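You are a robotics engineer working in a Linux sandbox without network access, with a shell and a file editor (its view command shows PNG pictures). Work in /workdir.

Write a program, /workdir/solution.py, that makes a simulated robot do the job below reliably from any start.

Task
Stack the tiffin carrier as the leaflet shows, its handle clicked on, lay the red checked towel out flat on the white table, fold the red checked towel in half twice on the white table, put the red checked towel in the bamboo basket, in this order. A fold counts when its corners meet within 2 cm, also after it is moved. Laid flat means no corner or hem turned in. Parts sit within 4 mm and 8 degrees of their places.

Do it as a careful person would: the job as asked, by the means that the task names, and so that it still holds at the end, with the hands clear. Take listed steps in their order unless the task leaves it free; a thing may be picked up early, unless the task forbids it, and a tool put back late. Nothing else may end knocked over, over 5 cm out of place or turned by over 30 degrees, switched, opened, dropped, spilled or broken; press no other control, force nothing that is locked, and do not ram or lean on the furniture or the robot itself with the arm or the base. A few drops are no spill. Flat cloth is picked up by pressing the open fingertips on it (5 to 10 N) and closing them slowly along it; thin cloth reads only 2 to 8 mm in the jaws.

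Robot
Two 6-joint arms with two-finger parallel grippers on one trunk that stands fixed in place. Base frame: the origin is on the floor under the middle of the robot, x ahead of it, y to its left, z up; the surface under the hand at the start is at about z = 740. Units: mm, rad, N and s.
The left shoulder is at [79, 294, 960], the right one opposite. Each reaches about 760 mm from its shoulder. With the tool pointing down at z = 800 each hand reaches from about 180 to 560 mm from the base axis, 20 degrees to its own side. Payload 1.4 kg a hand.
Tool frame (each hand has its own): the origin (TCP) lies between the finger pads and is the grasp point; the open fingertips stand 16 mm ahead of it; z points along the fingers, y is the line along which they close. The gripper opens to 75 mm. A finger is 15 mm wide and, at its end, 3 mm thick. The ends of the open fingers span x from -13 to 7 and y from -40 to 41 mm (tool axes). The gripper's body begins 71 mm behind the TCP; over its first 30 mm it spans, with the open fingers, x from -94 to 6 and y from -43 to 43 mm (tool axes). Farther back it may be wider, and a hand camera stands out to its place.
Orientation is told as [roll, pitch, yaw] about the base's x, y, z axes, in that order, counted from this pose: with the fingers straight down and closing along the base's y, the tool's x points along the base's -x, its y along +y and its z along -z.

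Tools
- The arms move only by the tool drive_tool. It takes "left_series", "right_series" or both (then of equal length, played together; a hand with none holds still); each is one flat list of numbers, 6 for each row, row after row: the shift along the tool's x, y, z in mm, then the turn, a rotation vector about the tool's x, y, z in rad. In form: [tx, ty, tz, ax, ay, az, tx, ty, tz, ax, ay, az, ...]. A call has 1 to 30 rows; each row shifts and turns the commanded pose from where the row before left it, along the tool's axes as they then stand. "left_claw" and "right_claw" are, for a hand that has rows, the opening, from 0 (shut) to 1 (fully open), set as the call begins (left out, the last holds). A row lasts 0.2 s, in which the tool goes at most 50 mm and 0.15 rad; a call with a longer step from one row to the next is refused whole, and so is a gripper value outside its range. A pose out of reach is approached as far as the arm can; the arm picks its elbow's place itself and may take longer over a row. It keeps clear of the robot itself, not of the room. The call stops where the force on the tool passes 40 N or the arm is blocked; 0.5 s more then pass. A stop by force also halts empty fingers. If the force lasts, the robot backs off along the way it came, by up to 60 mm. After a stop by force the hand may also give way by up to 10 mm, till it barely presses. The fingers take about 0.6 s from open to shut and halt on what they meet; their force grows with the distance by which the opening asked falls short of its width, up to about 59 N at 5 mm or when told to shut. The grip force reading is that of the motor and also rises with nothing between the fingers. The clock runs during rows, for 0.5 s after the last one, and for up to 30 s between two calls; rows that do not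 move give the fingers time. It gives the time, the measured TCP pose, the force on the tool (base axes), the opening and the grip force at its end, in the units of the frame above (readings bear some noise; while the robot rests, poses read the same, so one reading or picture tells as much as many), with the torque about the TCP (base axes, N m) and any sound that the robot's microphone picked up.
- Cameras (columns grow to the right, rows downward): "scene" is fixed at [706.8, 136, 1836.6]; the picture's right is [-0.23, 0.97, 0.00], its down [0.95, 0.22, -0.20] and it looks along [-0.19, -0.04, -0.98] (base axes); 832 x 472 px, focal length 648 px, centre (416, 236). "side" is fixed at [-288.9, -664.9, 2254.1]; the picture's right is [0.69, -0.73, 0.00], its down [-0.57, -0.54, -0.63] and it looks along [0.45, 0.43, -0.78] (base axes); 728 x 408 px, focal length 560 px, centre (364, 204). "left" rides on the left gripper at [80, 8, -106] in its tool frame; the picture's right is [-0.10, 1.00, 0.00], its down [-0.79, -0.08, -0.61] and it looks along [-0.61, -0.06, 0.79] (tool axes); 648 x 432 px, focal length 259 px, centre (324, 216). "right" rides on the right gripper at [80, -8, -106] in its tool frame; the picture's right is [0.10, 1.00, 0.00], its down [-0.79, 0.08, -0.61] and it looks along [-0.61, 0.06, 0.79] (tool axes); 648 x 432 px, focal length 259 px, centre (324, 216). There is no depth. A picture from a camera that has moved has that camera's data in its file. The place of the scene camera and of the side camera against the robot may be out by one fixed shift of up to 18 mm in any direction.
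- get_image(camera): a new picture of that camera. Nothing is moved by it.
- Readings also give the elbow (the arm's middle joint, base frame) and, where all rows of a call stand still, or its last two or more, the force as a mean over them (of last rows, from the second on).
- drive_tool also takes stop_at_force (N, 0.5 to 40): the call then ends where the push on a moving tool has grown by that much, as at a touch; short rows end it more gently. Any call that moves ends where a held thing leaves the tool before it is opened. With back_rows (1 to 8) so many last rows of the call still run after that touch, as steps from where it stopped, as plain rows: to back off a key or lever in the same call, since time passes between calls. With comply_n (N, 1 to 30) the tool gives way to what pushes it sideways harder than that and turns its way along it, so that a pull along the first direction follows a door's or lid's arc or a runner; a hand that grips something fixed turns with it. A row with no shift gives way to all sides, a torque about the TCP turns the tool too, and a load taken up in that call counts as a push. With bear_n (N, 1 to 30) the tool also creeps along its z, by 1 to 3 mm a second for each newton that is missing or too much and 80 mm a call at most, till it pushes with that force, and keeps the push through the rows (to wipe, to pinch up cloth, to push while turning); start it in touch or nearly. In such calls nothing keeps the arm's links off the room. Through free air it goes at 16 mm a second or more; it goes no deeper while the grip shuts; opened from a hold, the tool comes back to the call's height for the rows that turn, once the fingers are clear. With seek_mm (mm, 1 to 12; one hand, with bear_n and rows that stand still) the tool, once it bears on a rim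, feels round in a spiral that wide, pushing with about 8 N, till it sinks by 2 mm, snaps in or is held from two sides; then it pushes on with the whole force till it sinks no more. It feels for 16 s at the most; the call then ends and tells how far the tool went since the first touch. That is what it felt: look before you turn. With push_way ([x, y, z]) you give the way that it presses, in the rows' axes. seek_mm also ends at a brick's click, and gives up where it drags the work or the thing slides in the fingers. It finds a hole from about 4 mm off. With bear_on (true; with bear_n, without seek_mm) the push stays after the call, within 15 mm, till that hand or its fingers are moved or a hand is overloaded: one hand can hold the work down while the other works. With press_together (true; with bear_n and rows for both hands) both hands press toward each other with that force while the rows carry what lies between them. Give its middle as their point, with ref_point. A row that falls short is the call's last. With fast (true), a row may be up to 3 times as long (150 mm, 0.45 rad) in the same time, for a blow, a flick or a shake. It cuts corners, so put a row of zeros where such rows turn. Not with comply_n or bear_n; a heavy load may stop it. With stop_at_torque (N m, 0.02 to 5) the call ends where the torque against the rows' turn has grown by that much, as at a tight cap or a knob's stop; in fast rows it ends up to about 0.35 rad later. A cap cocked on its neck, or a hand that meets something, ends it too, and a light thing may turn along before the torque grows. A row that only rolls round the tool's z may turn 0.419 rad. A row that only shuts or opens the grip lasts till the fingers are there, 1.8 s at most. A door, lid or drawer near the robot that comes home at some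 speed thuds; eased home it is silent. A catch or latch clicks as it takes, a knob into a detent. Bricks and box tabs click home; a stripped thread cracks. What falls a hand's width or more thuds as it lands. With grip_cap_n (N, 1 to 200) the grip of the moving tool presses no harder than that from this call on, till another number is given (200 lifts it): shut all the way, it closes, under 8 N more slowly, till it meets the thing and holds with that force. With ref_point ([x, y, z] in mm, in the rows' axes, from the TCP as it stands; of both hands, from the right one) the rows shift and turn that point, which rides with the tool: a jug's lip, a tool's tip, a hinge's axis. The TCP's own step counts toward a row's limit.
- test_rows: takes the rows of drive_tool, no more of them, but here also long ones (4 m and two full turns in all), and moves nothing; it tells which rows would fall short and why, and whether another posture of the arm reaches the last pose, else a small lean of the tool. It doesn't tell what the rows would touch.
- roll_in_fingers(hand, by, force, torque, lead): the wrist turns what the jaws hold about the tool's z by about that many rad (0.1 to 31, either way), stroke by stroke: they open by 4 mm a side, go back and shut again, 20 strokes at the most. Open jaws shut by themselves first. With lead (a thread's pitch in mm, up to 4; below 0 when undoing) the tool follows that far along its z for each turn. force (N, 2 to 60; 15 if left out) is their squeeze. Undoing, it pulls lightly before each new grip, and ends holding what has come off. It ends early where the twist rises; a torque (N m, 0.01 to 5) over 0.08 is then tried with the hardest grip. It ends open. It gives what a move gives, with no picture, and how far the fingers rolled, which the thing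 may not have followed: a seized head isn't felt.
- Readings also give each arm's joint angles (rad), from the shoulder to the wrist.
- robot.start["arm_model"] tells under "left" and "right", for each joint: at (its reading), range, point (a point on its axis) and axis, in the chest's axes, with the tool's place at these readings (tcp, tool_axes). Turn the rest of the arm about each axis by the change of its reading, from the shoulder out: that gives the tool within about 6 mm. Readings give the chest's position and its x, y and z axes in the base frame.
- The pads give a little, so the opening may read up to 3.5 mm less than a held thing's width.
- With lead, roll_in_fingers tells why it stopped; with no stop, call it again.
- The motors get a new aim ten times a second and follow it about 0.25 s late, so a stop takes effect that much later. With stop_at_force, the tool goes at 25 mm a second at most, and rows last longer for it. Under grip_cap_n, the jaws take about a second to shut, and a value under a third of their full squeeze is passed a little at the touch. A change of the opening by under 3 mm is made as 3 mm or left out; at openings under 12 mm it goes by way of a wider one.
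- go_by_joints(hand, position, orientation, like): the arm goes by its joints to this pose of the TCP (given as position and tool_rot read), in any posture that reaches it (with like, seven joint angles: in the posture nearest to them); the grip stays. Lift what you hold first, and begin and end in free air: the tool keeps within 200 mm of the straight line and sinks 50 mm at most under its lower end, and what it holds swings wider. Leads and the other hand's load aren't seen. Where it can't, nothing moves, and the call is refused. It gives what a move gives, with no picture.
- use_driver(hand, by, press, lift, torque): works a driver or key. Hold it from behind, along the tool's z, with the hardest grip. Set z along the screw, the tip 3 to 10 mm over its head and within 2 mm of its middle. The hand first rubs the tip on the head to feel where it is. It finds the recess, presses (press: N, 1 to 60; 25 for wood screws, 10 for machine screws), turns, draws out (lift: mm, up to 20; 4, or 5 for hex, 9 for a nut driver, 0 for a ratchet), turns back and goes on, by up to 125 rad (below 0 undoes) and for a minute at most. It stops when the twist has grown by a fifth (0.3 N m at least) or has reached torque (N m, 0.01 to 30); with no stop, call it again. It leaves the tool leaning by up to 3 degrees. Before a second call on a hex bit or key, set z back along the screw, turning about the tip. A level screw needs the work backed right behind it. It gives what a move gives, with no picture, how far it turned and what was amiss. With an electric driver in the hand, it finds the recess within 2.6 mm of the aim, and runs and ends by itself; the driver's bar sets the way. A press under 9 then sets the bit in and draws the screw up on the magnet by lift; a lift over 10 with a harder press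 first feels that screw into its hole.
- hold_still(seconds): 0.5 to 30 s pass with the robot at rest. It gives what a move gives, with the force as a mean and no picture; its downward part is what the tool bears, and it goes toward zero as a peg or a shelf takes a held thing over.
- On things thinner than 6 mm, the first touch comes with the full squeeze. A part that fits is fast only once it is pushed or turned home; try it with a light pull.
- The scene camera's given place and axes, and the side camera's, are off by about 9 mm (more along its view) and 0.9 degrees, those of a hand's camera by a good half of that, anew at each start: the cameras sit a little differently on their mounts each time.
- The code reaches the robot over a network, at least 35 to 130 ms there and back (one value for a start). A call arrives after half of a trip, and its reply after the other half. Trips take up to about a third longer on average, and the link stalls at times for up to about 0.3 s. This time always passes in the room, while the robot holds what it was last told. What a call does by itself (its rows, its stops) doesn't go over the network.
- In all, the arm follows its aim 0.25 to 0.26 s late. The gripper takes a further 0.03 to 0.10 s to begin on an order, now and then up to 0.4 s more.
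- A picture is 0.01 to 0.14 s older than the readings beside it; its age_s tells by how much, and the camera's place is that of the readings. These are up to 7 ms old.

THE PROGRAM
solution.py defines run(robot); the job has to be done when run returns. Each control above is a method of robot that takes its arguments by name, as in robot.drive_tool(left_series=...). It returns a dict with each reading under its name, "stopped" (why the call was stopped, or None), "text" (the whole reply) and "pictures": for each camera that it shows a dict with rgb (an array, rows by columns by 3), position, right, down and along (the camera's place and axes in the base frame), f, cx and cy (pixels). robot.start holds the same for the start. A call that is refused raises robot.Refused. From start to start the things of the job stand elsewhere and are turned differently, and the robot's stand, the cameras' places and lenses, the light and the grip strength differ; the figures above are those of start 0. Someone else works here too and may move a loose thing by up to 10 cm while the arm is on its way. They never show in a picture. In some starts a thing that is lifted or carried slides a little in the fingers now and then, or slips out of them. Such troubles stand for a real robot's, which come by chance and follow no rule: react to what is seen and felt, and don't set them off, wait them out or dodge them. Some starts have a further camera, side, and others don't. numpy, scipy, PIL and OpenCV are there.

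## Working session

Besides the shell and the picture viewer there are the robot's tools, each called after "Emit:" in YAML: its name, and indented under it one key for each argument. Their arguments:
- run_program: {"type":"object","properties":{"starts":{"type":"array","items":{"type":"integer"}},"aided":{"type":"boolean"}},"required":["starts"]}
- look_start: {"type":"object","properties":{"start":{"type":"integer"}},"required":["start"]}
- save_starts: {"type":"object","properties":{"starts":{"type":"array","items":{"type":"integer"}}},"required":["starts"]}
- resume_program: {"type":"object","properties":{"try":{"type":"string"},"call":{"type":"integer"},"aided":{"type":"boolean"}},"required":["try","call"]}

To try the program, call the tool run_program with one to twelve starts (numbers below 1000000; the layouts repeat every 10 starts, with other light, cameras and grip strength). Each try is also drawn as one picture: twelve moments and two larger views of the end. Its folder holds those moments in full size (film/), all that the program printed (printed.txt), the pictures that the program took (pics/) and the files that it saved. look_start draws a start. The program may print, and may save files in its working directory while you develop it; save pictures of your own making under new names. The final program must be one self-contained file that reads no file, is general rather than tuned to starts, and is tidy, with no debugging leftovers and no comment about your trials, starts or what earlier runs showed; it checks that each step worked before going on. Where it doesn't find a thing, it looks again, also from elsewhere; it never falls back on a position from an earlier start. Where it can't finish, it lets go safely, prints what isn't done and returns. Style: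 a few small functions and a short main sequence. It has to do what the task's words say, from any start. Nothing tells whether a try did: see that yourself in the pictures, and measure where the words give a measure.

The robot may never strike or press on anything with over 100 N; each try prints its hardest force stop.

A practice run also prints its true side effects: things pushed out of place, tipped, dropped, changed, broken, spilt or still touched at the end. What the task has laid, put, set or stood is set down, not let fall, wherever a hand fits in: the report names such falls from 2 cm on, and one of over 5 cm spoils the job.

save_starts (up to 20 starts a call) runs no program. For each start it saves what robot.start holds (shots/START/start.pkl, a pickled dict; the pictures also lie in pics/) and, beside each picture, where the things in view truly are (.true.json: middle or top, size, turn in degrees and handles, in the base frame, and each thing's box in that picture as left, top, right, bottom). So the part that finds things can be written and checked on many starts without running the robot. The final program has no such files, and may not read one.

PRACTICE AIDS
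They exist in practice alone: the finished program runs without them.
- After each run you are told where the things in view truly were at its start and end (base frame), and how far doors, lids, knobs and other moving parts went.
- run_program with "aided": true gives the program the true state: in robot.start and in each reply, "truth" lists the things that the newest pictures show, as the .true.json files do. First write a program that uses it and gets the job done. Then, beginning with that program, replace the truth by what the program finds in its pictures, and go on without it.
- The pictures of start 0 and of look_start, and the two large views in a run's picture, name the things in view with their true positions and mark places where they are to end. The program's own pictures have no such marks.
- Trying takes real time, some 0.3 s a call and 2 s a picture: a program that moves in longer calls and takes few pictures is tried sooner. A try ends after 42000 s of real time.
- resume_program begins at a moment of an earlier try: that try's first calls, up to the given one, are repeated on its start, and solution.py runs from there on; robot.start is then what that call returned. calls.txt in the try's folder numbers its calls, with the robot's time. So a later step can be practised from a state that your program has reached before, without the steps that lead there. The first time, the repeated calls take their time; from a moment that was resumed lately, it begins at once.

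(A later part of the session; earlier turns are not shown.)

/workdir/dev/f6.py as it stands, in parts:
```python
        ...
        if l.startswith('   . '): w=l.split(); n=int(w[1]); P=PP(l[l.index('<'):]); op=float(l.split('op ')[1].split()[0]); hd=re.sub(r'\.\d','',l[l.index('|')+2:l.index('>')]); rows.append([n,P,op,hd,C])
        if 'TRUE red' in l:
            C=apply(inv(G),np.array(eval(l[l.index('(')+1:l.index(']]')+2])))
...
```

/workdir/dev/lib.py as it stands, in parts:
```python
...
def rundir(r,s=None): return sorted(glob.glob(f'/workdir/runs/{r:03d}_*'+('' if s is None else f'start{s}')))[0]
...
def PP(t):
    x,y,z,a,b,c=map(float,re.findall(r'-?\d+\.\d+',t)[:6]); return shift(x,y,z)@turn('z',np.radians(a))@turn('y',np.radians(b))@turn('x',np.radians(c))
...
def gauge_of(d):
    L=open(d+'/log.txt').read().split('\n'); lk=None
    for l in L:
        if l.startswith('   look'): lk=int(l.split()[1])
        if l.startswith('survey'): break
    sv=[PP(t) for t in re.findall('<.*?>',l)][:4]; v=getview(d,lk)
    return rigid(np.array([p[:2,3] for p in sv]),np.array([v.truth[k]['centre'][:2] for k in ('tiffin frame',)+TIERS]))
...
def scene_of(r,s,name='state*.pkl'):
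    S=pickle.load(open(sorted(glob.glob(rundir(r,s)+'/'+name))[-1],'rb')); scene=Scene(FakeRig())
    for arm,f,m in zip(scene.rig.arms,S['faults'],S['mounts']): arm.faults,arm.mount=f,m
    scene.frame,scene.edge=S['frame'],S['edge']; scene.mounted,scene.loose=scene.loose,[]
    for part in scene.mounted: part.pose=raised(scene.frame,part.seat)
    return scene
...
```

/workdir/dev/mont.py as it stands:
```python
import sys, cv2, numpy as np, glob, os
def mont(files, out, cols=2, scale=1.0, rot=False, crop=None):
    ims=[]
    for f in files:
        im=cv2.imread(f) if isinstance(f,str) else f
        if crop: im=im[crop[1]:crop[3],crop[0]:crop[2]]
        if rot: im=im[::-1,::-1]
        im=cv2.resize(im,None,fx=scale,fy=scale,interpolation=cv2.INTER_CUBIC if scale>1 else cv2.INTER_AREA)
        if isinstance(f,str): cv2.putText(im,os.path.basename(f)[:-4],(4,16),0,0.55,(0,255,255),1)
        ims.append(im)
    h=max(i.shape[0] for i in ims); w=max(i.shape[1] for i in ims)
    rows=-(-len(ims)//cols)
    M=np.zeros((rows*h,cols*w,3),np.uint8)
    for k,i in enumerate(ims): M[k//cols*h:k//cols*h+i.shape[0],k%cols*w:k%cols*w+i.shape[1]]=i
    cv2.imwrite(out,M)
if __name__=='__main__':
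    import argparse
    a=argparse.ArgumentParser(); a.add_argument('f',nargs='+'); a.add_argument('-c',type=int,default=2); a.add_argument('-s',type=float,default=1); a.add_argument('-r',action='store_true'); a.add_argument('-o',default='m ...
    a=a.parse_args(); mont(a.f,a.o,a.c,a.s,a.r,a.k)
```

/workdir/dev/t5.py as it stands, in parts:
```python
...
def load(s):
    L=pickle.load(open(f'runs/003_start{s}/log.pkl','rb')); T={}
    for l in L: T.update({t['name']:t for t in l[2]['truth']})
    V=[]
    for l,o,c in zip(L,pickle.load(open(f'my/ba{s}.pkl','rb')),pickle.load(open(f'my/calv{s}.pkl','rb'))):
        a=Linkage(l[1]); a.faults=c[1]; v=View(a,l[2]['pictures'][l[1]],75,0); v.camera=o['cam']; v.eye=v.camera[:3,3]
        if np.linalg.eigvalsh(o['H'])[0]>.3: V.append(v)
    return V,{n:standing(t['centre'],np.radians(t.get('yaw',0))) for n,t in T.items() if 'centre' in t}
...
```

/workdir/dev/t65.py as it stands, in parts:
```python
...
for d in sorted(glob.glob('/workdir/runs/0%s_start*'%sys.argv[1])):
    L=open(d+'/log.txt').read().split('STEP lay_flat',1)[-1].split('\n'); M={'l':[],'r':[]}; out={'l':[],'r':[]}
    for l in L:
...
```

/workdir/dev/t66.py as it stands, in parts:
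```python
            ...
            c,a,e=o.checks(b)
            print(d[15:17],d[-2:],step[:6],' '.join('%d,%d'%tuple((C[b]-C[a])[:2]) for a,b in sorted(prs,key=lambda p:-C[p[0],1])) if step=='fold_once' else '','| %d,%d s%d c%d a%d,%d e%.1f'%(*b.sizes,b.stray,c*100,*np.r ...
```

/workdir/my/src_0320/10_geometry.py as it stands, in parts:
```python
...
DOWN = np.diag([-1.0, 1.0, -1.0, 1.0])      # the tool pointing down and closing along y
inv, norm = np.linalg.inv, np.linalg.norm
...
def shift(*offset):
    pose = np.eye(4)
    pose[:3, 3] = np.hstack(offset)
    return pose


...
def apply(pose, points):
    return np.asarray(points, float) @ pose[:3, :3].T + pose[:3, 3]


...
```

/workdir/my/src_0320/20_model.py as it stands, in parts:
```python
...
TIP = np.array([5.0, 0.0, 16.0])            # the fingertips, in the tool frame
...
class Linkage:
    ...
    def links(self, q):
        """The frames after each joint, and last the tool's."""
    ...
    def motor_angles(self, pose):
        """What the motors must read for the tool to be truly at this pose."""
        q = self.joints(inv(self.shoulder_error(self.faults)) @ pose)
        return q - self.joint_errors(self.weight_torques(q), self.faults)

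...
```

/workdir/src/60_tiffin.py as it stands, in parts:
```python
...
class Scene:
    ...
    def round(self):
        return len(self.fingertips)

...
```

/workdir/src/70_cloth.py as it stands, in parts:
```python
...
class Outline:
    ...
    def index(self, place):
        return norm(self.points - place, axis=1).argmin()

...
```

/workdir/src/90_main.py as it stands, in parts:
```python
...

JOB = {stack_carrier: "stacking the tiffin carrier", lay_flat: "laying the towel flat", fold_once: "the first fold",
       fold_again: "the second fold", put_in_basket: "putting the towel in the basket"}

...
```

Emit:
run_program:
  starts: [88,89,90,91,92,93,94,95,96,97]
  aided: true

```text
start 88: the program ran to its end; ended at 2979 s after 2171 calls; force stops 0; side effects: none; picture: runs/066_start88/film.png
truly, at the start (base frame, mm): tiffin frame middle [420.0, 350.0, 831.0], turned -90.0 degrees; rice tier middle [401.0, 11.0, 766.0], turned 113.0 degrees; rendang tier middle [413.0, 201.0, 766.0], turned 175.0 degrees; green bean tier middle [589.0, 351.0, 766.0], turned -97.0 degrees; tiffin lid middle [613.0, -6.0, 753.0], turned 4.0 degrees; tiffin handle middle [576.0, 161.0, 749.0], turned -82.0 degrees; red checked towel middle [498.0, -240.0, 765.0], its own corners [[575.0, -178.0, 751.0], [527.0, -248.0, 741.0], [424.0, -337.0, 741.0], [532.0, -185.0, 766.0]], 18% lying open; white table top [737.0, 340.0, 740.0], turned -90.0 degrees; towel basket top [479.0, 602.0, 744.0], turned -76.0 degrees
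truly, at the end (base frame, mm): tiffin frame middle [421.0, 349.0, 831.0], turned -89.0 degrees; rice tier middle [422.0, 348.0, 770.0], turned -89.0 degrees; rendang tier middle [422.0, 349.0, 816.0], turned -89.0 degrees; green bean tier middle [422.0, 350.0, 862.0], turned -89.0 degrees; tiffin lid middle [425.0, 351.0, 895.0], turned -17.0 degrees; tiffin handle middle [421.0, 349.0, 923.0], turned 91.0 degrees; red checked towel middle [471.0, 596.0, 748.0], its own corners [[410.0, 499.0, 745.0], [418.0, 500.0, 745.0], [418.0, 500.0, 764.0], [411.0, 499.0, 747.0]], 26% lying open; white table top [737.0, 340.0, 740.0], turned -90.0 degrees; towel basket top [480.0, 602.0, 744.0], turned -76.0 degrees; bamboo basket middle [480.0, 602.0, 757.0], turned -76.0 degrees
Stopped: the towel's corners do not meet. Not done: laying the towel flat, the first fold, the second fold, putting the towel in the basket

start 89: the program ran to its end; ended at 3016 s after 2107 calls; force stops 0; side effects: none; picture: runs/066_start89/film.png
truly, at the start (base frame, mm): tiffin frame middle [420.0, 250.0, 831.0], turned -90.0 degrees; rice tier middle [441.0, -83.0, 766.0], turned 21.0 degrees; rendang tier middle [404.0, 87.0, 766.0], turned 93.0 degrees; green bean tier middle [560.0, 250.0, 766.0], turned -90.0 degrees; tiffin lid middle [610.0, -94.0, 753.0], turned -95.0 degrees; tiffin handle middle [571.0, 71.0, 749.0], turned -92.0 degrees; red checked towel middle [569.0, -303.0, 762.0], its own corners [[670.0, -248.0, 750.0], [600.0, -325.0, 741.0], [478.0, -380.0, 741.0], [575.0, -252.0, 776.0]], 21% lying open; white table top [737.0, 240.0, 740.0], turned -90.0 degrees; towel basket top [465.0, 463.0, 744.0], turned -88.0 degrees; bamboo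 basket middle [465.0, 463.0, 757.0], turned -88.0 degrees
truly, at the end (base frame, mm): tiffin frame middle [419.0, 250.0, 831.0], turned -91.0 degrees; rice tier middle [418.0, 251.0, 770.0], turned -91.0 degrees; rendang tier middle [418.0, 249.0, 816.0], turned -90.0 degrees; green bean tier middle [419.0, 250.0, 862.0], turned -90.0 degrees; tiffin lid middle [420.0, 251.0, 895.0], turned -81.0 degrees; tiffin handle middle [419.0, 250.0, 923.0], turned -90.0 degrees; red checked towel middle [462.0, 461.0, 748.0], its own corners [[383.0, 380.0, 750.0], [388.0, 381.0, 745.0], [386.0, 376.0, 752.0], [381.0, 381.0, 753.0]], 26% lying open; white table top [737.0, 240.0, 740.0], turned -90.0 degrees; towel basket top [467.0, 463.0, 744.0], turned -88.0 degrees; bamboo basket middle [467.0, 463.0, 757.0], turned -88.0 degrees
Stopped: the towel's corners do not meet. Not done: laying the towel flat, the first fold, the second fold, putting the towel in the basket

start 90: the program ran to its end; ended at 2672 s after 1890 calls; force stops 0; side effects: none; picture: runs/066_start90/film.png
truly, at the start (base frame, mm): tiffin frame middle [387.0, 261.0, 831.0], turned 100.0 degrees; rice tier middle [437.0, -59.0, 766.0], turned -166.0 degrees; rendang tier middle [420.0, 98.0, 766.0], turned 180.0 degrees; green bean tier middle [529.0, 249.0, 766.0], turned -93.0 degrees; tiffin lid middle [610.0, -94.0, 753.0], turned -92.0 degrees; tiffin handle middle [571.0, 60.0, 749.0], turned -96.0 degrees; red checked towel middle [499.0, -306.0, 760.0], its own corners [[603.0, -285.0, 746.0], [523.0, -346.0, 741.0], [386.0, -354.0, 741.0], [516.0, -252.0, 784.0]], 20% lying open; white table top [737.0, 240.0, 740.0], turned -90.0 degrees; towel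 basket top [535.0, 496.0, 744.0], turned -93.0 degrees; bamboo basket middle [535.0, 496.0, 757.0], turned -93.0 degrees
truly, at the end (base frame, mm): tiffin frame middle [386.0, 261.0, 831.0], turned 99.0 degrees; rice tier middle [387.0, 262.0, 770.0], turned 99.0 degrees; rendang tier middle [387.0, 261.0, 816.0], turned -81.0 degrees; green bean tier middle [387.0, 262.0, 862.0], turned -80.0 degrees; tiffin lid middle [387.0, 260.0, 895.0], turned -25.0 degrees; tiffin handle middle [386.0, 261.0, 923.0], turned 100.0 degrees; red checked towel middle [551.0, 488.0, 748.0], its own corners [[474.0, 403.0, 759.0], [471.0, 408.0, 746.0], [478.0, 406.0, 745.0], [485.0, 407.0, 768.0]], 26% lying open; white table top [737.0, 240.0, 740.0], turned -90.0 degrees; towel basket top [535.0, 496.0, 744.0], turned -93.0 degrees; bamboo basket middle [535.0, 496.0, 757.0], turned -93.0 degrees
Stopped: the towel has slipped out. Not done: laying the towel flat, the first fold, the second fold, putting the towel in the basket

start 91: the program ran to its end; ended at 1042 s after 785 calls; force stops 0; side effects: none; picture: runs/066_start91/film.png
truly, at the start (base frame, mm): tiffin frame middle [420.0, 300.0, 831.0], turned -90.0 degrees; rice tier middle [429.0, -43.0, 766.0], turned -1.0 degrees; rendang tier middle [434.0, 124.0, 766.0], turned 140.0 degrees; green bean tier middle [560.0, 300.0, 766.0], turned -90.0 degrees; tiffin lid middle [602.0, -73.0, 753.0], turned -126.0 degrees; tiffin handle middle [563.0, 105.0, 749.0], turned -87.0 degrees; red checked towel middle [536.0, -263.0, 761.0], its own corners [[626.0, -210.0, 749.0], [569.0, -285.0, 741.0], [440.0, -346.0, 741.0], [552.0, -217.0, 772.0]], 20% lying open; white table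 top [737.0, 290.0, 740.0], turned -90.0 degrees; towel basket top [497.0, 543.0, 744.0], turned -96.0 degrees; bamboo basket middle [497.0, 543.0, 757.0], turned -96.0 degrees
truly, at the end (base frame, mm): tiffin frame middle [418.0, 300.0, 831.0], turned -90.0 degrees; rice tier middle [417.0, 301.0, 770.0], turned -90.0 degrees; rendang tier middle [417.0, 300.0, 816.0], turned -90.0 degrees; green bean tier middle [417.0, 300.0, 862.0], turned -90.0 degrees; tiffin lid middle [419.0, 302.0, 895.0], turned -117.0 degrees; tiffin handle middle [418.0, 300.0, 923.0], turned -90.0 degrees; red checked towel middle [538.0, 542.0, 751.0], its own corners [[446.0, 480.0, 746.0], [446.0, 484.0, 748.0], [448.0, 488.0, 751.0], [453.0, 480.0, 745.0]], 23% lying open; white table top [737.0, 290.0, 740.0], turned -90.0 degrees; towel basket top [497.0, 543.0, 744.0], turned -96.0 degrees; bamboo basket middle [497.0, 543.0, 757.0], turned -96.0 degrees
Stopped: the towel has slipped out. Not done: laying the towel flat, the first fold, the second fold, putting the towel in the basket

start 92: the program ran to its end; ended at 2311 s after 1634 calls; force stops 0; side effects: none; picture: runs/066_start92/film.png
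truly, at the start (base frame, mm): tiffin frame middle [428.0, 251.0, 831.0], turned -90.0 degrees; rice tier middle [435.0, -61.0, 766.0], turned -174.0 degrees; rendang tier middle [440.0, 104.0, 766.0], turned 178.0 degrees; green bean tier middle [560.0, 250.0, 766.0], turned -90.0 degrees; tiffin lid middle [587.0, -80.0, 753.0], turned -93.0 degrees; tiffin handle middle [580.0, 66.0, 749.0], turned -93.0 degrees; red checked towel middle [529.0, -257.0, 761.0], its own corners [[620.0, -216.0, 749.0], [563.0, -285.0, 741.0], [431.0, -335.0, 741.0], [567.0, -179.0, 741.0]], 20% lying open; white table top [737.0, 240.0, 740.0], turned -90.0 degrees; towel basket top [486.0, 472.0, 744.0], turned -81.0 degrees; bamboo basket middle [486.0, 472.0, 757.0], turned -81.0 degrees
truly, at the end (base frame, mm): tiffin frame middle [393.0, 319.0, 831.0], turned -121.0 degrees; rice tier middle [393.0, 320.0, 770.0], turned 60.0 degrees; rendang tier middle [393.0, 321.0, 816.0], turned -121.0 degrees; green bean tier middle [392.0, 319.0, 862.0], turned -121.0 degrees; tiffin lid middle [391.0, 321.0, 895.0], turned -103.0 degrees; tiffin handle middle [393.0, 319.0, 923.0], turned 59.0 degrees; red checked towel middle [484.0, 505.0, 748.0], its own corners [[403.0, 425.0, 746.0], [404.0, 428.0, 748.0], [406.0, 425.0, 759.0], [407.0, 425.0, 745.0]], 26% lying open; white table top [737.0, 240.0, 740.0], turned -90.0 degrees; towel basket top [487.0, 510.0, 744.0], turned -90.0 degrees; bamboo basket middle [487.0, 510.0, 757.0], turned -90.0 degrees; leaflet middle [804.0, 200.0, 873.0], turned -81.0 degrees
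Stopped: the towel's corners do not meet. Not done: laying the towel flat, the first fold, the second fold, putting the towel in the basket

start 93: the program ran to its end; ended at 2811 s after 1894 calls; force stops 0; side effects: none; picture: runs/066_start93/film.png
truly, at the start (base frame, mm): tiffin frame middle [406.0, 300.0, 831.0], turned -87.0 degrees; rice tier middle [465.0, -51.0, 766.0], turned -87.0 degrees; rendang tier middle [434.0, 122.0, 766.0], turned 172.0 degrees; green bean tier middle [560.0, 300.0, 766.0], turned -90.0 degrees; tiffin lid middle [612.0, -50.0, 753.0], turned -156.0 degrees; tiffin handle middle [560.0, 119.0, 749.0], turned -102.0 degrees; red checked towel middle [473.0, -262.0, 759.0], its own corners [[576.0, -227.0, 747.0], [503.0, -283.0, 741.0], [353.0, -304.0, 741.0], [509.0, -190.0, 752.0]], 23% lying open; white table top [737.0, 290.0, 740.0], turned -90.0 degrees; towel basket top [479.0, 548.0, 744.0], turned -77.0 degrees; bamboo basket middle [479.0, 548.0, 757.0], turned -77.0 degrees
truly, at the end (base frame, mm): tiffin frame middle [405.0, 300.0, 831.0], turned -87.0 degrees; rice tier middle [405.0, 298.0, 770.0], turned 93.0 degrees; rendang tier middle [405.0, 299.0, 816.0], turned -87.0 degrees; green bean tier middle [404.0, 300.0, 862.0], turned 92.0 degrees; tiffin lid middle [405.0, 301.0, 895.0], turned -150.0 degrees; tiffin handle middle [405.0, 300.0, 923.0], turned -87.0 degrees; red checked towel middle [484.0, -239.0, 749.0], its own corners [[387.0, -262.0, 743.0], [498.0, -122.0, 741.0], [531.0, -63.0, 752.0], [343.0, -273.0, 746.0]], 37% lying open; white table top [737.0, 290.0, 740.0], turned -90.0 degrees; towel basket top [479.0, 548.0, 744.0], turned -77.0 degrees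; bamboo basket middle [479.0, 548.0, 757.0], turned -77.0 degrees
Stopped: a hand has not got to its place. Not done: laying the towel flat, the first fold, the second fold, putting the towel in the basket

start 94: the program ran to its end; ended at 809 s after 608 calls; force stops 0; side effects: none; picture: runs/066_start94/film.png
truly, at the start (base frame, mm): tiffin frame middle [370.0, 300.0, 831.0], turned -90.0 degrees; rice tier middle [385.0, -10.0, 766.0], turned 180.0 degrees; rendang tier middle [397.0, 132.0, 766.0], turned 3.0 degrees; green bean tier middle [536.0, 322.0, 766.0], turned 177.0 degrees; tiffin lid middle [546.0, -29.0, 753.0], turned 178.0 degrees; tiffin handle middle [515.0, 167.0, 749.0], turned -86.0 degrees; red checked towel middle [442.0, -256.0, 762.0], its own corners [[532.0, -211.0, 754.0], [478.0, -286.0, 741.0], [331.0, -328.0, 741.0], [457.0, -193.0, 746.0]], 20% lying open; white table top [687.0, 290.0, 740.0], turned -90.0 degrees; towel basket top [441.0, 542.0, 744.0], turned -107.0 degrees; bamboo basket middle [441.0, 542.0, 757.0], turned -107.0 degrees
truly, at the end (base frame, mm): tiffin frame middle [368.0, 300.0, 831.0], turned -91.0 degrees; rice tier middle [367.0, 301.0, 770.0], turned 89.0 degrees; rendang tier middle [367.0, 300.0, 816.0], turned 89.0 degrees; green bean tier middle [367.0, 300.0, 862.0], turned -91.0 degrees; tiffin lid middle [368.0, 302.0, 895.0], turned 160.0 degrees; tiffin handle middle [368.0, 300.0, 923.0], turned -90.0 degrees; red checked towel middle [433.0, 535.0, 748.0], its own corners [[337.0, 483.0, 753.0], [338.0, 477.0, 745.0], [334.0, 479.0, 746.0], [332.0, 480.0, 749.0]], 26% lying open; white table top [687.0, 290.0, 740.0], turned -90.0 degrees; towel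 basket top [441.0, 542.0, 744.0], turned -107.0 degrees; bamboo basket middle [441.0, 542.0, 757.0], turned -107.0 degrees

start 95: the program ran to its end; ended at 913 s after 683 calls; force stops 0; side effects: none; picture: runs/066_start95/film.png
truly, at the start (base frame, mm): tiffin frame middle [416.0, 352.0, 831.0], turned -90.0 degrees; rice tier middle [466.0, 29.0, 766.0], turned 1.0 degrees; rendang tier middle [439.0, 195.0, 766.0], turned 175.0 degrees; green bean tier middle [569.0, 353.0, 766.0], turned -97.0 degrees; tiffin lid middle [642.0, 22.0, 753.0], turned 119.0 degrees; tiffin handle middle [580.0, 185.0, 749.0], turned -99.0 degrees; red checked towel middle [466.0, -245.0, 760.0], its own corners [[522.0, -164.0, 751.0], [500.0, -269.0, 741.0], [382.0, -347.0, 741.0], [472.0, -179.0, 741.0]], 20% lying open; white table top [737.0, 340.0, 740.0], turned -90.0 degrees; towel basket top [479.0, 593.0, 744.0], turned -92.0 degrees; bamboo basket middle [479.0, 593.0, 757.0], turned -92.0 degrees
truly, at the end (base frame, mm): tiffin frame middle [414.0, 351.0, 831.0], turned -91.0 degrees; rice tier middle [413.0, 352.0, 770.0], turned -91.0 degrees; rendang tier middle [413.0, 352.0, 816.0], turned -91.0 degrees; green bean tier middle [414.0, 352.0, 862.0], turned -91.0 degrees; tiffin lid middle [416.0, 354.0, 895.0], turned 109.0 degrees; tiffin handle middle [414.0, 351.0, 923.0], turned 89.0 degrees; red checked towel middle [472.0, 581.0, 748.0], its own corners [[390.0, 500.0, 747.0], [398.0, 501.0, 745.0], [393.0, 498.0, 750.0], [390.0, 499.0, 748.0]], 25% lying open; white table top [737.0, 340.0, 740.0], turned -90.0 degrees; towel basket top [479.0, 593.0, 744.0], turned -92.0 degrees; bamboo basket middle [479.0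, 593.0, 757.0], turned -92.0 degrees

start 96: the program ran to its end; ended at 3270 s after 2320 calls; force stops 0; side effects: none; picture: runs/066_start96/film.png
truly, at the start (base frame, mm): tiffin frame middle [326.0, 352.0, 831.0], turned -95.0 degrees; rice tier middle [339.0, 7.0, 766.0], turned -149.0 degrees; rendang tier middle [348.0, 190.0, 766.0], turned -176.0 degrees; green bean tier middle [486.0, 340.0, 766.0], turned 1.0 degrees; tiffin lid middle [500.0, 25.0, 753.0], turned -90.0 degrees; tiffin handle middle [475.0, 195.0, 749.0], turned -85.0 degrees; red checked towel middle [387.0, -244.0, 758.0], its own corners [[505.0, -234.0, 748.0], [433.0, -285.0, 741.0], [258.0, -280.0, 741.0], [367.0, -119.0, 741.0]], 27% lying open; white table top [637.0, 340.0, 740.0], turned -90.0 degrees; towel basket top [391.0, 596.0, 744.0], turned -109.0 degrees; bamboo basket middle [391.0, 596.0, 757.0], turned -109.0 degrees; leaflet middle [764.0, 318.0, 873.0], turned -85.0 degrees
truly, at the end (base frame, mm): tiffin frame middle [326.0, 352.0, 831.0], turned -96.0 degrees; rice tier middle [326.0, 353.0, 770.0], turned -96.0 degrees; rendang tier middle [327.0, 352.0, 816.0], turned -95.0 degrees; green bean tier middle [327.0, 351.0, 862.0], turned 84.0 degrees; tiffin lid middle [327.0, 351.0, 895.0], turned -95.0 degrees; tiffin handle middle [326.0, 352.0, 923.0], turned 84.0 degrees; red checked towel middle [397.0, 576.0, 753.0], its own corners [[309.0, 541.0, 745.0], [307.0, 539.0, 746.0], [306.0, 523.0, 746.0], [339.0, 571.0, 745.0]], 23% lying open; white table top [637.0, 340.0, 740.0], turned -90.0 degrees; towel basket top [391.0, 596.0, 744.0], turned -109.0 degrees; bamboo basket middle [391.0, 596.0, 757.0], turned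 -109.0 degrees
Stopped: the towel's corners do not meet. Not done: laying the towel flat, the first fold, the second fold, putting the towel in the basket

start 97: the program ran to its end; ended at 838 s after 616 calls; force stops 0; side effects: none; picture: runs/066_start97/film.png
truly, at the start (base frame, mm): tiffin frame middle [398.0, 264.0, 831.0], turned 178.0 degrees; rice tier middle [411.0, -41.0, 766.0], turned -170.0 degrees; rendang tier middle [420.0, 107.0, 766.0], turned -171.0 degrees; green bean tier middle [573.0, 303.0, 766.0], turned -81.0 degrees; tiffin lid middle [587.0, -45.0, 753.0], turned -84.0 degrees; tiffin handle middle [572.0, 103.0, 749.0], turned -108.0 degrees; red checked towel middle [567.0, -236.0, 762.0], its own corners [[655.0, -186.0, 747.0], [591.0, -258.0, 741.0], [456.0, -296.0, 741.0], [591.0, -181.0, 769.0]], 20% lying open; white table top [737.0, 290.0, 740.0], turned -90.0 degrees; towel basket top [452.0, 534.0, 744.0], turned -92.0 degrees; bamboo basket middle [452.0, 534.0, 757.0], turned -92.0 degrees
truly, at the end (base frame, mm): tiffin frame middle [399.0, 264.0, 831.0], turned 178.0 degrees; rice tier middle [400.0, 264.0, 770.0], turned 178.0 degrees; rendang tier middle [400.0, 264.0, 816.0], turned 178.0 degrees; green bean tier middle [400.0, 263.0, 862.0], turned -2.0 degrees; tiffin lid middle [402.0, 263.0, 895.0], turned -53.0 degrees; tiffin handle middle [399.0, 264.0, 923.0], turned 178.0 degrees; red checked towel middle [442.0, 524.0, 748.0], its own corners [[359.0, 444.0, 748.0], [364.0, 443.0, 751.0], [371.0, 439.0, 745.0], [361.0, 447.0, 746.0]], 26% lying open; white table top [737.0, 290.0, 740.0], turned -90.0 degrees; towel basket top [452.0, 534.0, 744.0], turned -92.0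 degrees; bamboo basket middle [452.0, 534.0, 757.0], turned -92.0 degrees
```

```bash
cd /workdir/dev; cat > f7.py <<'E'
# f7.py run start...: corner offsets (ahead,left,z) relative to the lowest corner at each packet check
from lib import *
for s in sys.argv[2:]:
    d=rundir(int(sys.argv[1]),s); out=[]; step=''; n=0
    for l in open(d+'/log.txt'):
        if 'TRUE red' in l: C=np.array(eval(l[l.index('(')+1:l.index(']]')+2]))
        if l.startswith('STEP'): step=l.split()[1]
        if l.startswith('   look'): n=l.split()[1]
        if l.startswith('took'): out.append('t'+l.split()[1][:-1])
        if l.startswith('FOLD'):
            if step=='fold_once':
                D=cdist(C,C)+1e3*np.eye(4); prs={tuple(sorted((i,D[i].argmin()),key=lambda k:C[k,2]+k*.01)) for i in range(4)}
                out.append('\n @%s '%n+' '.join('%d,%d'%tuple((C[b]-C[a])[:2]) for a,b in sorted(prs,key=lambda p:-C[p[0],1])))
            else:
                out.append('| %s D%d (%d,%d,%d)'%('F2' if step=='fold_again' else 'B',cdist(C,C).max(),*np.ptp(C,axis=0)))
            w=list(map(float,re.findall(r'-?\d+\.?\d*',l)))+[0]*4
            out.append('%d,%d s%d c%d a%d,%d e%.1f'%(w[2],w[3],w[5],w[6],w[7],w[8],w[9]/100))
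        if l.startswith('TROUBLE'): out.append('X' if 'do not meet' in l else '!'+step[:5]+':'+l[8:40].replace('the ',''))
    print(s,*out)
E
python3 f7.py 66 88 89 90 91 92 93 94 95 96 97
```

```text
88 !stack:stopped in row 1 (left hand): th !stack:stopped in row 5 (left hand): th !lay_f:towel is not where it was (l 
 @687 -3,2 -3,4 165,335 s7 c80 a1,0 e2.4 | F2 D12 (11,3,7) 170,163 s18 c80 a2,1 e8.2 X 
 @1119 -6,2 0,8 165,336 s8 c77 a1,-1 e2.5 | F2 D32 (16,29,7) 166,157 s15 c78 a1,4 e6.2 X 
 @1673 -4,-1 -2,2 167,335 s4 c80 a0,0 e-4.3 | F2 D184 (85,177,8) 168,157 s29 c57 a4,15 e6.5 X !lay_f:towel is out of right ha 
 @2099 -1,1 2,5 170,340 s4 c77 a0,0 e-0.5 | F2 D22 (21,8,15) 170,167 s3 c78 a-2,1 e1.4 t3.1 | B D20 (8,1,19) 171,163 s2 c79 a2,4 e-2.8 X
89 !lay_f:a hand has not got to its place  
 @689 -13,-3 0,-1 168,334 s5 c79 a1,1 e4.8 X !lay_f:towel has slipped out (lay_f 
 @1196 -6,-1 1,10 170,334 s7 c79 a1,-1 e-1.5 | F2 D23 (20,11,5) 168,169 s9 c79 a2,0 e-4.3 X 
 @1640 9,1 1,7 170,337 s5 c77 a1,0 e-1.8 | F2 D10 (9,6,5) 175,167 s2 c77 a2,1 e0.8 t3.2 | B D9 (6,5,6) 171,166 s2 c80 a1,2 e-3.0 X 
 @2035 -6,1 1,6 169,336 s4 c80 a0,0 e-3.2 | F2 D11 (9,1,8) 175,168 s3 c77 a3,-1 e0.2 t4.0 | B D10 (7,5,8) 171,168 s3 c80 a1,3 e-1.5 X
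90 
 @740 10,4 -1,-1 171,331 s8 c77 a1,0 e-1.0 | F2 D26 (23,13,11) 178,163 s6 c79 a6,3 e-3.2 X 
 @1193 -9,1 -2,5 165,335 s5 c79 a1,-1 e1.8 | F2 D96 (80,83,7) 174,158 s22 c75 a-4,-5 e8.6 X !lay_f:no corner of towel is in sig 
 @1771 1,-12 0,-8 167,335 s6 c74 a0,1 e-4.0 | F2 D22 (12,7,22) 167,167 s4 c80 a5,2 e3.4 t2.8 | B D24 (13,6,22) 171,164 s3 c80 a5,5 e4.0 X !fetch:towel has slipped out (fetch !fetch:towel has slipped out (fetch
91 
 @605 -4,2 -3,1 169,335 s4 c80 a0,-1 e-3.5 | F2 D11 (11,4,6) 176,167 s5 c78 a4,1 e-0.1 t3.2 | B D9 (7,5,7) 172,166 s3 c76 a0,0 e-1.6 X !fetch:towel has slipped out (fetch !fetch:towel has slipped out (fetch !fetch:towel has slipped out (fetch !fetch:towel has slipped out (fetch !fetch:towel has slipped out (fetch
92 
 @560 10,-2 -10,2 170,334 s8 c54 a1,0 e2.3 X !lay_f:a hand has not got to its place  !lay_f:stopped in row 2 (left hand): th !lay_f:stopped in row 7 (left hand): th 
 @1206 -6,-1 -4,7 168,337 s7 c71 a0,-2 e7.5 X 
 @1561 -10,-1 1,2 169,331 s6 c79 a1,-2 e-1.1 | F2 D12 (6,5,11) 174,167 s3 c78 a3,0 e0.9 t3.2 | B D14 (4,3,14) 169,163 s4 c78 a0,2 e-0.9 X
93 !fold_:towel is not where it was (f !lay_f:stopped in row 11 (right hand):  !fold_:towel is not where it was (f !lay_f:a hand has not got to its place  !lay_f:towel is not where it was (l !lay_f:a hand has not got to its place 
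94 
 @533 0,-1 1,3 164,334 s4 c79 a1,0 e2.4 | F2 D10 (9,4,6) 169,162 s18 c81 a3,2 e5.7 t3.0 | B D10 (6,6,8) 168,162 s14 c80 a-1,1 e5.1
95 
 @602 -4,0 0,3 175,334 s8 c70 a-2,1 e-2.0 | F2 D12 (11,7,5) 175,166 s5 c78 a1,3 e0.9 t3.4 | B D8 (8,3,5) 167,163 s5 c75 a3,2 e1.1
96 !lay_f:a hand has not got to its place  
 @835 -3,3 -3,1 169,333 s3 c80 a0,-1 e-3.2 | F2 D20 (10,18,4) 168,167 s7 c80 a3,4 e-3.0 X 
 @1199 -5,3 0,2 170,333 s5 c79 a0,-2 e-2.9 | F2 D21 (17,11,9) 170,168 s3 c80 a2,1 e-2.3 t3.0 | B D9 (6,3,9) 168,164 s4 c79 a0,1 e-3.2 X !fetch:towel has slipped out (fetch 
 @1703 -6,0 -2,3 165,332 s4 c79 a0,-1 e1.0 | F2 D97 (97,10,1) 167,164 s17 c77 a-4,1 e8.1 X 
 @2245 -3,2 4,4 170,334 s3 c80 a-1,0 e-2.3 | F2 D65 (64,18,6) 167,164 s4 c80 a0,0 e-1.8 t3.4 | B D58 (33,48,1) 168,147 s10 c69 a6,3 e-0.8 X
97 
 @539 -2,-1 -4,-1 169,333 s5 c78 a0,0 e-1.3 | F2 D21 (19,9,4) 168,168 s4 c81 a1,0 e5.9 t3.4 | B D13 (12,8,6) 168,165 s4 c80 a1,2 e5.6
```

```bash
cd /workdir/runs; n=$(grep -n 'TRUE tiffin frame' 066_start92/log.txt | awk -F'[:[,]' '$3<415{print $1; exit}'); sed -n "$((n-16)),$((n+14))p" 066_start92/log.txt | grep -v 'TRUE .*\(tier\|lid\|handle\)' | cut -c1-200; echo; for s in 89 92 93 96; do grep -B6 'TROUBLE a hand has not' 066_start$s/log.txt | grep -v 'TRUE\|look' | cut -c1-230 | grep -B3 TROUBLE; done
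```

```text
   . 658 l t863 n4 <384.4 -2.9 743.4 | y-84.6 p-3.6 r-0.4> F [-0.6,0.1,1.1] op 2.90
      TRUE red checked towel ([[359,6,741],[398,-252,751],[622,-232,752],[617,30,741]],0.64,772)
   look 659 left
gather left <386.8 -8.8 759.3 | y-84.8 p-4.6 r0.0> 46.00 2.90 659
   . 660 l t865 n20 <383.7 -2.5 824.5 | y-86.4 p-0.6 r-0.5> F [-4.3,4.9,-1.2] op 2.90
   . 660 r t865 n20 <406.9 -232.2 836.3 | y96.6 p-0.2 r0.3> F [0.8,0.2,-1.1] op 2.30
   !! 660 {'left hand out of reach, approached as far as the arm can': 'row 5 (row 5: the arm would meet the other arm; short by 6.0 mm and 0.0 rad)'}
      TRUE red checked towel ([[366,-6,794],[391,-248,834],[588,-237,753],[585,28,741]],0.55,853)
TROUBLE a hand has not got to its place (lay_flat spread carry)
   . 661 l t866 n1 <384.5 -3.3 826.2 | y-86.6 p-0.8 r-0.3> F [0.5,-1.0,0.2] op 20.00
      TRUE red checked towel ([[373,-73,741],[391,-249,837],[590,-241,753],[576,26,741]],0.58,853)
   . 662 l t867 n6 <384.5 -3.3 826.2 | y-86.6 p-0.8 r-0.3> F [1.0,-0.6,-0.8] op 20.00
   !! 662 {'left hand out of reach, approached as far as the arm can': 'row 1 (row 1: the arm would meet the other arm; short by 19.0 mm and 0.0 rad)'}
   . 663 l t868 n7 <384.5 -3.3 826.2 | y-86.6 p-0.8 r-0.3> F [0.7,-1.2,0.1] op 20.00
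   !! 663 {'left hand out of reach, approached as far as the arm can': 'row 1 (row 1: the arm would meet the other arm; short by 21.0 mm and 0.0 rad)'}
   . 664 l t871 n15 <278.7 397.1 984.3 | y23.8 p-0.3 r-0.4> F [3.9,1.0,1.5] op 20.00
      TRUE tiffin frame ([393,319,831],-121,0)
      TRUE bamboo basket ([486,510,757],-90,0)
   . 665 r t877 n29 <457.3 66.4 1162.4 | y8.7 p-55.0 r28.7> F [0.6,0.0,-0.3] op 2.30
      TRUE red checked towel ([[472,63,929],[456,87,1158],[432,6,923],[542,138,809]],0.18,1191)
   . 666 r t883 n27 <464.5 -396.9 752.7 | y23.5 p-0.8 r1.0> F [-4.4,1.3,3.0] op 2.30
      TRUE red checked towel ([[450,-162,742],[447,-386,751],[423,-249,748],[521,-29,763]],0.41,784)
   . 667 r t885 n1 <464.3 -396.7 753.5 | y23.4 p-0.8 r1.1> F [-0.1,-0.1,0.4] op 20.30
      TRUE red checked towel ([[449,-161,742],[445,-381,754],[423,-248,748],[521,-29,764]],0.41,783)
   . 668 r t887 n6 <462.6 -400.3 854.7 | y23.3 p0.0 r1.0> F [-0.6,-0.2,-0.4] op 20.30
      TRUE red checked towel ([[449,-161,742],[442,-390,752],[422,-248,748],[521,-29,764]],0.42,783)

   . 361 l t467 n20 <398.5 47.4 795.8 | y-94.4 p-1.8 r-0.7> F [-0.1,-0.3,-0.4] op 5.80
   . 361 r t467 n20 <385.3 -195.4 799.9 | y88.1 p0.1 r0.4> F [0.5,-0.8,-0.9] op 2.40
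   !! 361 {'left hand out of reach, approached as far as the arm can': 'row 3 (row 3: the arm would meet the other arm; short by 13.0 mm and 0.017 rad)', 'right hand out of reach, approached as far as the arm can': 'row 3 (row 3: 
TROUBLE a hand has not got to its place (lay_flat spread carry)
   . 660 l t865 n20 <383.7 -2.5 824.5 | y-86.4 p-0.6 r-0.5> F [-4.3,4.9,-1.2] op 2.90
   . 660 r t865 n20 <406.9 -232.2 836.3 | y96.6 p-0.2 r0.3> F [0.8,0.2,-1.1] op 2.30
   !! 660 {'left hand out of reach, approached as far as the arm can': 'row 5 (row 5: the arm would meet the other arm; short by 6.0 mm and 0.0 rad)'}
TROUBLE a hand has not got to its place (lay_flat spread carry)
   . 1592 l t2335 n19 <500.4 54.3 1040.4 | y-49.0 p-25.5 r10.6> F [-0.8,0.2,-0.3] op 4.20
   . 1592 r t2335 n19 <490.7 -180.9 1058.2 | y53.2 p-24.8 r-18.4> F [5.2,1.3,1.8] op 2.40
   !! 1592 {'left hand out of reach, approached as far as the arm can': 'row 16 (row 16: joint 4 at its end (1 is at the shoulder); short by 24.0 mm and 0.052 rad)'}
TROUBLE a hand has not got to its place (lay_flat unfold spread carry)
--
gather right <568.5 -114.4 759.2 | y85.8 p-32.1 r0.0> 51.00 2.40 1888
   . 1889 r t2792 n29 <548.2 -87.4 959.5 | y70.0 p-20.3 r-14.5> F [-2.1,-1.5,-1.6] op 2.40
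   !! 1889 {'right hand out of reach, approached as far as the arm can': 'row 12 (row 12: joint 4 at its end (1 is at the shoulder); short by 10.0 mm and 0.052 rad)'}
TROUBLE a hand has not got to its place (lay_flat unfold trail carry)
   . 290 l t368 n29 <183.3 98.4 926.2 | y-63.0 p-1.6 r-0.0> F [0.3,-0.7,0.1] op 2.70
   . 290 r t368 n29 <189.4 -157.6 921.7 | y62.6 p-2.0 r-1.1> F [-1.8,-0.3,-1.1] op 3.00
   !! 290 {'left hand out of reach, approached as far as the arm can': 'row 9 (row 9: the arm would meet the other arm; short by 12.0 mm and 0.035 rad)', 'right hand out of reach, approached as far as the arm can': 'row 9 (row 9: 
TROUBLE a hand has not got to its place (lay_flat unfold spread lay_over_edge carry)
```

```bash
cd /workdir/dev; cat ../src/20_model.py | sed -n 1,110p
```

```text
# ---------------------------------------------------------------- the arms' build

UPPER_ARM, FOREARM, FOREARM_BEND = 264.0, 252.24, 0.2402
JOINT_LOW = np.array([-2.58, -1.53, 0.40, -1.535, -1.535, -2.059])
JOINT_HIGH = np.array([2.58, 2.059, 3.054, 1.535, 1.535, 2.059])
TIP = np.array([5.0, 0.0, 16.0])            # the fingertips, in the tool frame

# What separates the true pose from the reading: six joint offsets, the sag of joints 2 to 5 (rad per
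# N m), and the misplacements of camera and shoulder. Typical values, and how far they may be off.
FAULTS = np.r_[np.zeros(6), 0.0007, 0.0007, 0.008, 0.005, np.zeros(6), 0, 0, 0, 0, -0.019, 0]
FAULT_SPREAD = np.r_[0.008, 0.008, 0.008, 0.04, 0.04, 0.04, 0.0002, 0.0002, 0.002, 0.002,
                     4, 3.5, 8, 0.008, 0.008, 0.008, 10, 4, 7, 0.005, 0.005, 0.003]
PLAY = np.array([0.0014, 0.0002, 0, 0, 0.0004, 0.0005])
STIFFNESS = np.array([80, 80, 80, 10, 10, 10])      # N m per rad


class Linkage:
    """The kinematics of one arm, with its faults as far as they are known."""

    def __init__(self, name):
        self.name = name
        self.side = 1 if name == "left" else -1
        self.base = np.array([60.0, 300.0 * self.side, 960.0])
        self.mount = shift(79.7, 7.4 * self.side, -106.2) @ turn("z", np.pi / 2 + 0.098 * self.side) @ turn("x", -0.6585)
        self.faults = FAULTS.copy()
        self.held, self.hold = None, np.eye(4)      # the part in the hand, and the tool's pose in its axes

    def links(self, q):
        """The frames after each joint, and last the tool's."""
        first = shift(self.base) @ turn("z", q[0])
        second = first @ shift(20, 0, 0) @ turn("y", q[1])
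        third = second @ shift(0, 0, UPPER_ARM) @ turn("y", q[2] - FOREARM_BEND)
        fourth = third @ shift(0, 0, FOREARM) @ turn("y", q[3] + FOREARM_BEND - np.pi)
        fifth = fourth @ shift(0, 0, -74) @ turn("x", q[4])
        sixth = fifth @ turn("z", q[5])
        return np.array([first, second, third, fourth, fifth, sixth, sixth @ DOWN @ shift(44, 0, 166.3)])

    def joints(self, pose):
        """The joint angles for a tool pose; an elbow angle below its range means out of reach."""
        wrist = apply(pose, [-44, 0, -166.3]) - self.base
        swing = bearing(wrist)
        m = turn("z", -swing) @ pose @ DOWN
        pitch, roll, spin = np.arctan2(m[0, 2], m[2, 2]), -np.arcsin(np.clip(m[1, 2], -1, 1)), np.arctan2(m[1, 0], m[1, 1])
        out, up = norm(wrist[:2]) + 74 * np.sin(pitch) - 20, wrist[2] + 74 * np.cos(pitch)
        bend = np.arccos(np.clip((out ** 2 + up ** 2 - UPPER_ARM ** 2 - FOREARM ** 2) / (2 * UPPER_ARM * FOREARM), -1, 1))
        shoulder = np.arctan2(out, up) - np.arctan2(FOREARM * np.sin(bend), UPPER_ARM + FOREARM * np.cos(bend))
        elbow = bend + FOREARM_BEND
        return np.array([swing, shoulder, elbow, np.pi + pitch - shoulder - elbow, roll, spin])

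    def weight_torques(self, q):
        frames = self.links(q)
        at = frames[:, :3, 3]
        centres = np.array([*(at[1:4] + at[2:5]) / 2, at[4] - 60 * frames[4, :3, 2], (frames[6] @ inv(self.hold))[:3, 3]])
        weights = np.outer([12.8, 10.8, 7.8, 7.8, self.held.weight if self.held else 0], -UP)
        axes = [frames[0, :3, 1]] * 3 + [frames[3, :3, 0]]
        return np.array([np.cross(centres[j:] - at[j + 1], weights[j:]).sum(0) @ axes[j] for j in range(4)]) / 1000

    def winding(self, q, force):
        """The step of the command by which the fingertips push straight down with this force, and do not slide."""
        frames = self.links(q)
        levers = np.cross(frames[range(6), :3, [2, 1, 1, 1, 0, 2]], apply(frames[6], TIP) - frames[:6, :3, 3])[:, 2] / 1000
        return step_between(frames[6], self.links(q - force * levers / STIFFNESS)[6])

    @staticmethod
    def joint_errors(torques, faults):
        loaded_play = np.array([0, 0, 0.002, 0.003]) * np.tanh(torques / 0.05)
        return faults[:6] + np.r_[0, faults[6:10] * torques + loaded_play, 0]

    def shoulder_error(self, faults):
        return shift(self.base) @ step_pose(faults[16:]) @ shift(-self.base)

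    def true_pose(self, q, torques, faults):
        return self.shoulder_error(faults) @ self.links(q + self.joint_errors(torques, faults))[-1]

    def motor_angles(self, pose):
        """What the motors must read for the tool to be truly at this pose."""
        q = self.joints(inv(self.shoulder_error(self.faults)) @ pose)
        return q - self.joint_errors(self.weight_torques(q), self.faults)

    def unloaded_angles(self, pose):
        return self.joints(inv(self.shoulder_error(self.faults)) @ pose) - self.faults[:6]

    def leeway(self, pose):
        """How far the joints stay from their ends at this pose; below 0 it is out of reach."""
        q = self.unloaded_angles(pose)
        return min((q - JOINT_LOW).min(), (JOINT_HIGH - q).min())

    def comfortable(self, pose):
        return self.leeway(pose) > 0.1 and self.unloaded_angles(pose)[2] > 0.7

    def leaning(self, point, lean=0.0, spin=0.0, roll=0.0):
        """The tool at a point, its fingers leaning away from the shoulder."""
        away = bearing(np.asarray(point) - self.base)
        return shift(point) @ turn("z", away) @ turn("y", -lean) @ turn("x", roll) @ turn("z", spin) @ DOWN

    def easy(self, point, spin=0.0, roll=0.0, least=0.0):
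        """The most upright pose at a point that the arm reaches in comfort."""
        for lean in np.arange(least, 1.5, 0.05):
            pose = self.leaning(point, lean, spin, roll)
            if self.comfortable(pose):
                return pose
        raise Trouble(f"a place is out of the {self.name} hand's reach")

    def eased(self, pose):
        """A pose, tipped away from the shoulder by the little that may be needed to reach it."""
        pivot = shift(pose[:3, 3]) @ turn("z", bearing(pose[:3, 3] - self.base))
        tipped = (pivot @ turn("y", -lean) @ inv(pivot) @ pose for lean in np.arange(0, 0.25, 0.04))
        return next((option for option in tipped if self.leeway(option) > 0.08), pose)
```

```bash
cd /workdir/dev; cat > t69.py <<'E'
from lib import *
R=[]
for r in (41,42,64,66):
  for d in sorted(glob.glob('/workdir/runs/0%d_start*'%r)):
    try: sc=scene_of(r,d[-2:])
    except Exception: continue
    L=open(d+'/log.txt').read().split('STEP lay_flat',1)[-1].split('\n'); P={}; seen=set()
    for i,l in enumerate(L[:-3]):
        if not l.startswith('   . '): continue
        w=l.split(); P[w[2]]=l[l.index('<'):l.index('>')]
        if len(P)<2 or L[i+1].startswith('   . %s '%w[1]): continue
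        a,b=[np.array(P[h][1:].split()[:3],float) for h in 'lr']
        meet='would meet the other' in L[i+1]
        if norm(a-b)>340 and not meet: continue
        F=[arm.links(arm.motor_angles(PP(P[h])@DOWN@shift(-TIP))) for arm,h in zip(sc.rig.arms,'lr')]
        key=tuple((np.r_[a,b]/8).round())+(meet,)
        if key in seen: continue
        seen.add(key); R.append((d[15:17]+':'+d[-2:]+'@'+w[1],meet,np.array(F)))
pickle.dump(R,open('/workdir/my/meet.pkl','wb'))
E
python3 t69.py; cat > t70.py <<'E'
from lib import *
R=pickle.load(open('/workdir/my/meet.pkl','rb'))
def sk(F): return np.vstack([np.linspace(F[2,:3,3],F[3,:3,3],6),F[4,:3,3],apply(F[6],[[-44,0,-120],[-44,0,-80]])])
out=[]
for n,m,F in R:
    D=cdist(sk(F[0]),sk(F[1])); cam=[apply(f[6],[[85,0,-110]]) for f in F]
    out.append((D.min(),n,m,np.unravel_index(D.argmin(),D.shape),norm(F[0,6,:3,3]-F[1,6,:3,3]),min(cdist(cam[0],sk(F[1])).min(),cdist(cam[1],sk(F[0])).min()),D[5,5],D[6,6],D[8,8]))
out.sort(); print(len(out))
for k,o in enumerate(out):
    if o[2] or k<36: print(k,'%d'%o[0],o[1],'MEET'*o[2],'%d%d'%o[3],'tcp%d cam%d %d %d %d'%o[4:])
E
python3 t70.py | paste - - | head -40
```

```text
5116	0 116 64:86@566 MEET 65 tcp235 cam225 140 147 154
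1 116 64:86@575  65 tcp235 cam226 140 147 154	2 117 64:86@539  65 tcp233 cam224 140 146 153
3 117 64:86@530 MEET 65 tcp235 cam224 140 147 154	4 120 64:82@440 MEET 87 tcp209 cam246 137 137 133
5 120 64:82@446  87 tcp209 cam246 138 137 133	6 120 64:82@439 MEET 87 tcp209 cam246 137 137 133
7 121 42:76@636  35 tcp222 cam267 148 147 142	8 122 42:76@637  35 tcp225 cam269 150 149 144
9 122 64:86@610  65 tcp242 cam237 148 154 160	10 122 64:86@601 MEET 65 tcp241 cam237 147 154 160
11 123 42:76@633  35 tcp228 cam270 149 150 147	12 123 64:82@476 MEET 87 tcp201 cam239 132 131 127
13 123 64:82@474  87 tcp206 cam238 140 139 135	14 123 42:76@632  35 tcp230 cam271 149 151 148
15 124 64:82@370 MEET 87 tcp213 cam252 135 135 132	16 124 64:82@377  87 tcp213 cam252 136 136 132
17 124 66:89@807  78 tcp202 cam236 141 130 125	18 124 42:76@631  35 tcp228 cam270 149 150 147
19 124 64:87@332  68 tcp230 cam230 171 160 163	20 124 42:66@294 MEET 36 tcp237 cam204 164 177 187
21 125 66:89@806 MEET 78 tcp203 cam237 141 131 126	22 125 41:77@747 MEET 66 tcp224 cam197 128 125 147
23 125 41:77@746  67 tcp223 cam198 129 126 146	24 125 41:77@745 MEET 67 tcp222 cam198 129 126 146
25 125 42:66@606  55 tcp224 cam229 125 143 161	26 126 66:97@287  57 tcp249 cam234 180 173 182
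27 127 64:85@575  87 tcp212 cam256 144 139 133	28 127 64:84@539 MEET 46 tcp250 cam218 166 176 192
29 128 42:76@630  35 tcp232 cam273 153 154 151	30 128 66:96@478 MEET 46 tcp236 cam215 156 169 180
31 130 64:85@578  88 tcp211 cam260 142 137 130	32 130 64:85@577  88 tcp212 cam261 141 136 130
33 130 64:85@576  88 tcp212 cam260 141 136 130	34 130 42:76@356 MEET 46 tcp229 cam218 153 164 173
35 131 64:85@580  88 tcp213 cam261 142 137 131	36 132 42:76@270 MEET 46 tcp235 cam219 162 172 180
37 132 64:84@590 MEET 66 tcp215 cam233 132 132 135	41 132 66:92@660 MEET 88 tcp218 cam262 135 135 132
42 133 64:86@544 MEET 87 tcp218 cam244 145 146 144	43 133 64:84@485 MEET 56 tcp223 cam220 159 162 168
45 134 66:92@815 MEET 57 tcp263 cam234 167 171 190	47 134 64:84@483 MEET 57 tcp226 cam224 165 168 174
50 135 64:84@583 MEET 65 tcp225 cam233 146 146 149	51 135 42:66@360 MEET 46 tcp238 cam226 156 169 179
57 137 42:76@502 MEET 56 tcp227 cam229 165 172 176	58 137 42:65@364 MEET 56 tcp242 cam229 158 165 178
85 145 64:84@582 MEET 86 tcp233 cam206 175 173 174	87 145 66:89@361 MEET 55 tcp234 cam276 145 147 147
88 145 64:84@581 MEET 86 tcp233 cam206 176 175 175	89 145 64:84@579 MEET 86 tcp233 cam206 176 175 175
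92 146 64:82@473 MEET 86 tcp228 cam230 181 181 177	100 146 64:84@624 MEET 67 tcp219 cam219 156 154 154
133 150 64:84@615 MEET 86 tcp239 cam219 177 176 177	153 153 64:84@613 MEET 86 tcp240 cam214 182 181 182
225 160 42:76@629 MEET 86 tcp229 cam257 179 181 173	305 168 66:96@290 MEET 88 tcp234 cam286 188 180 168
```

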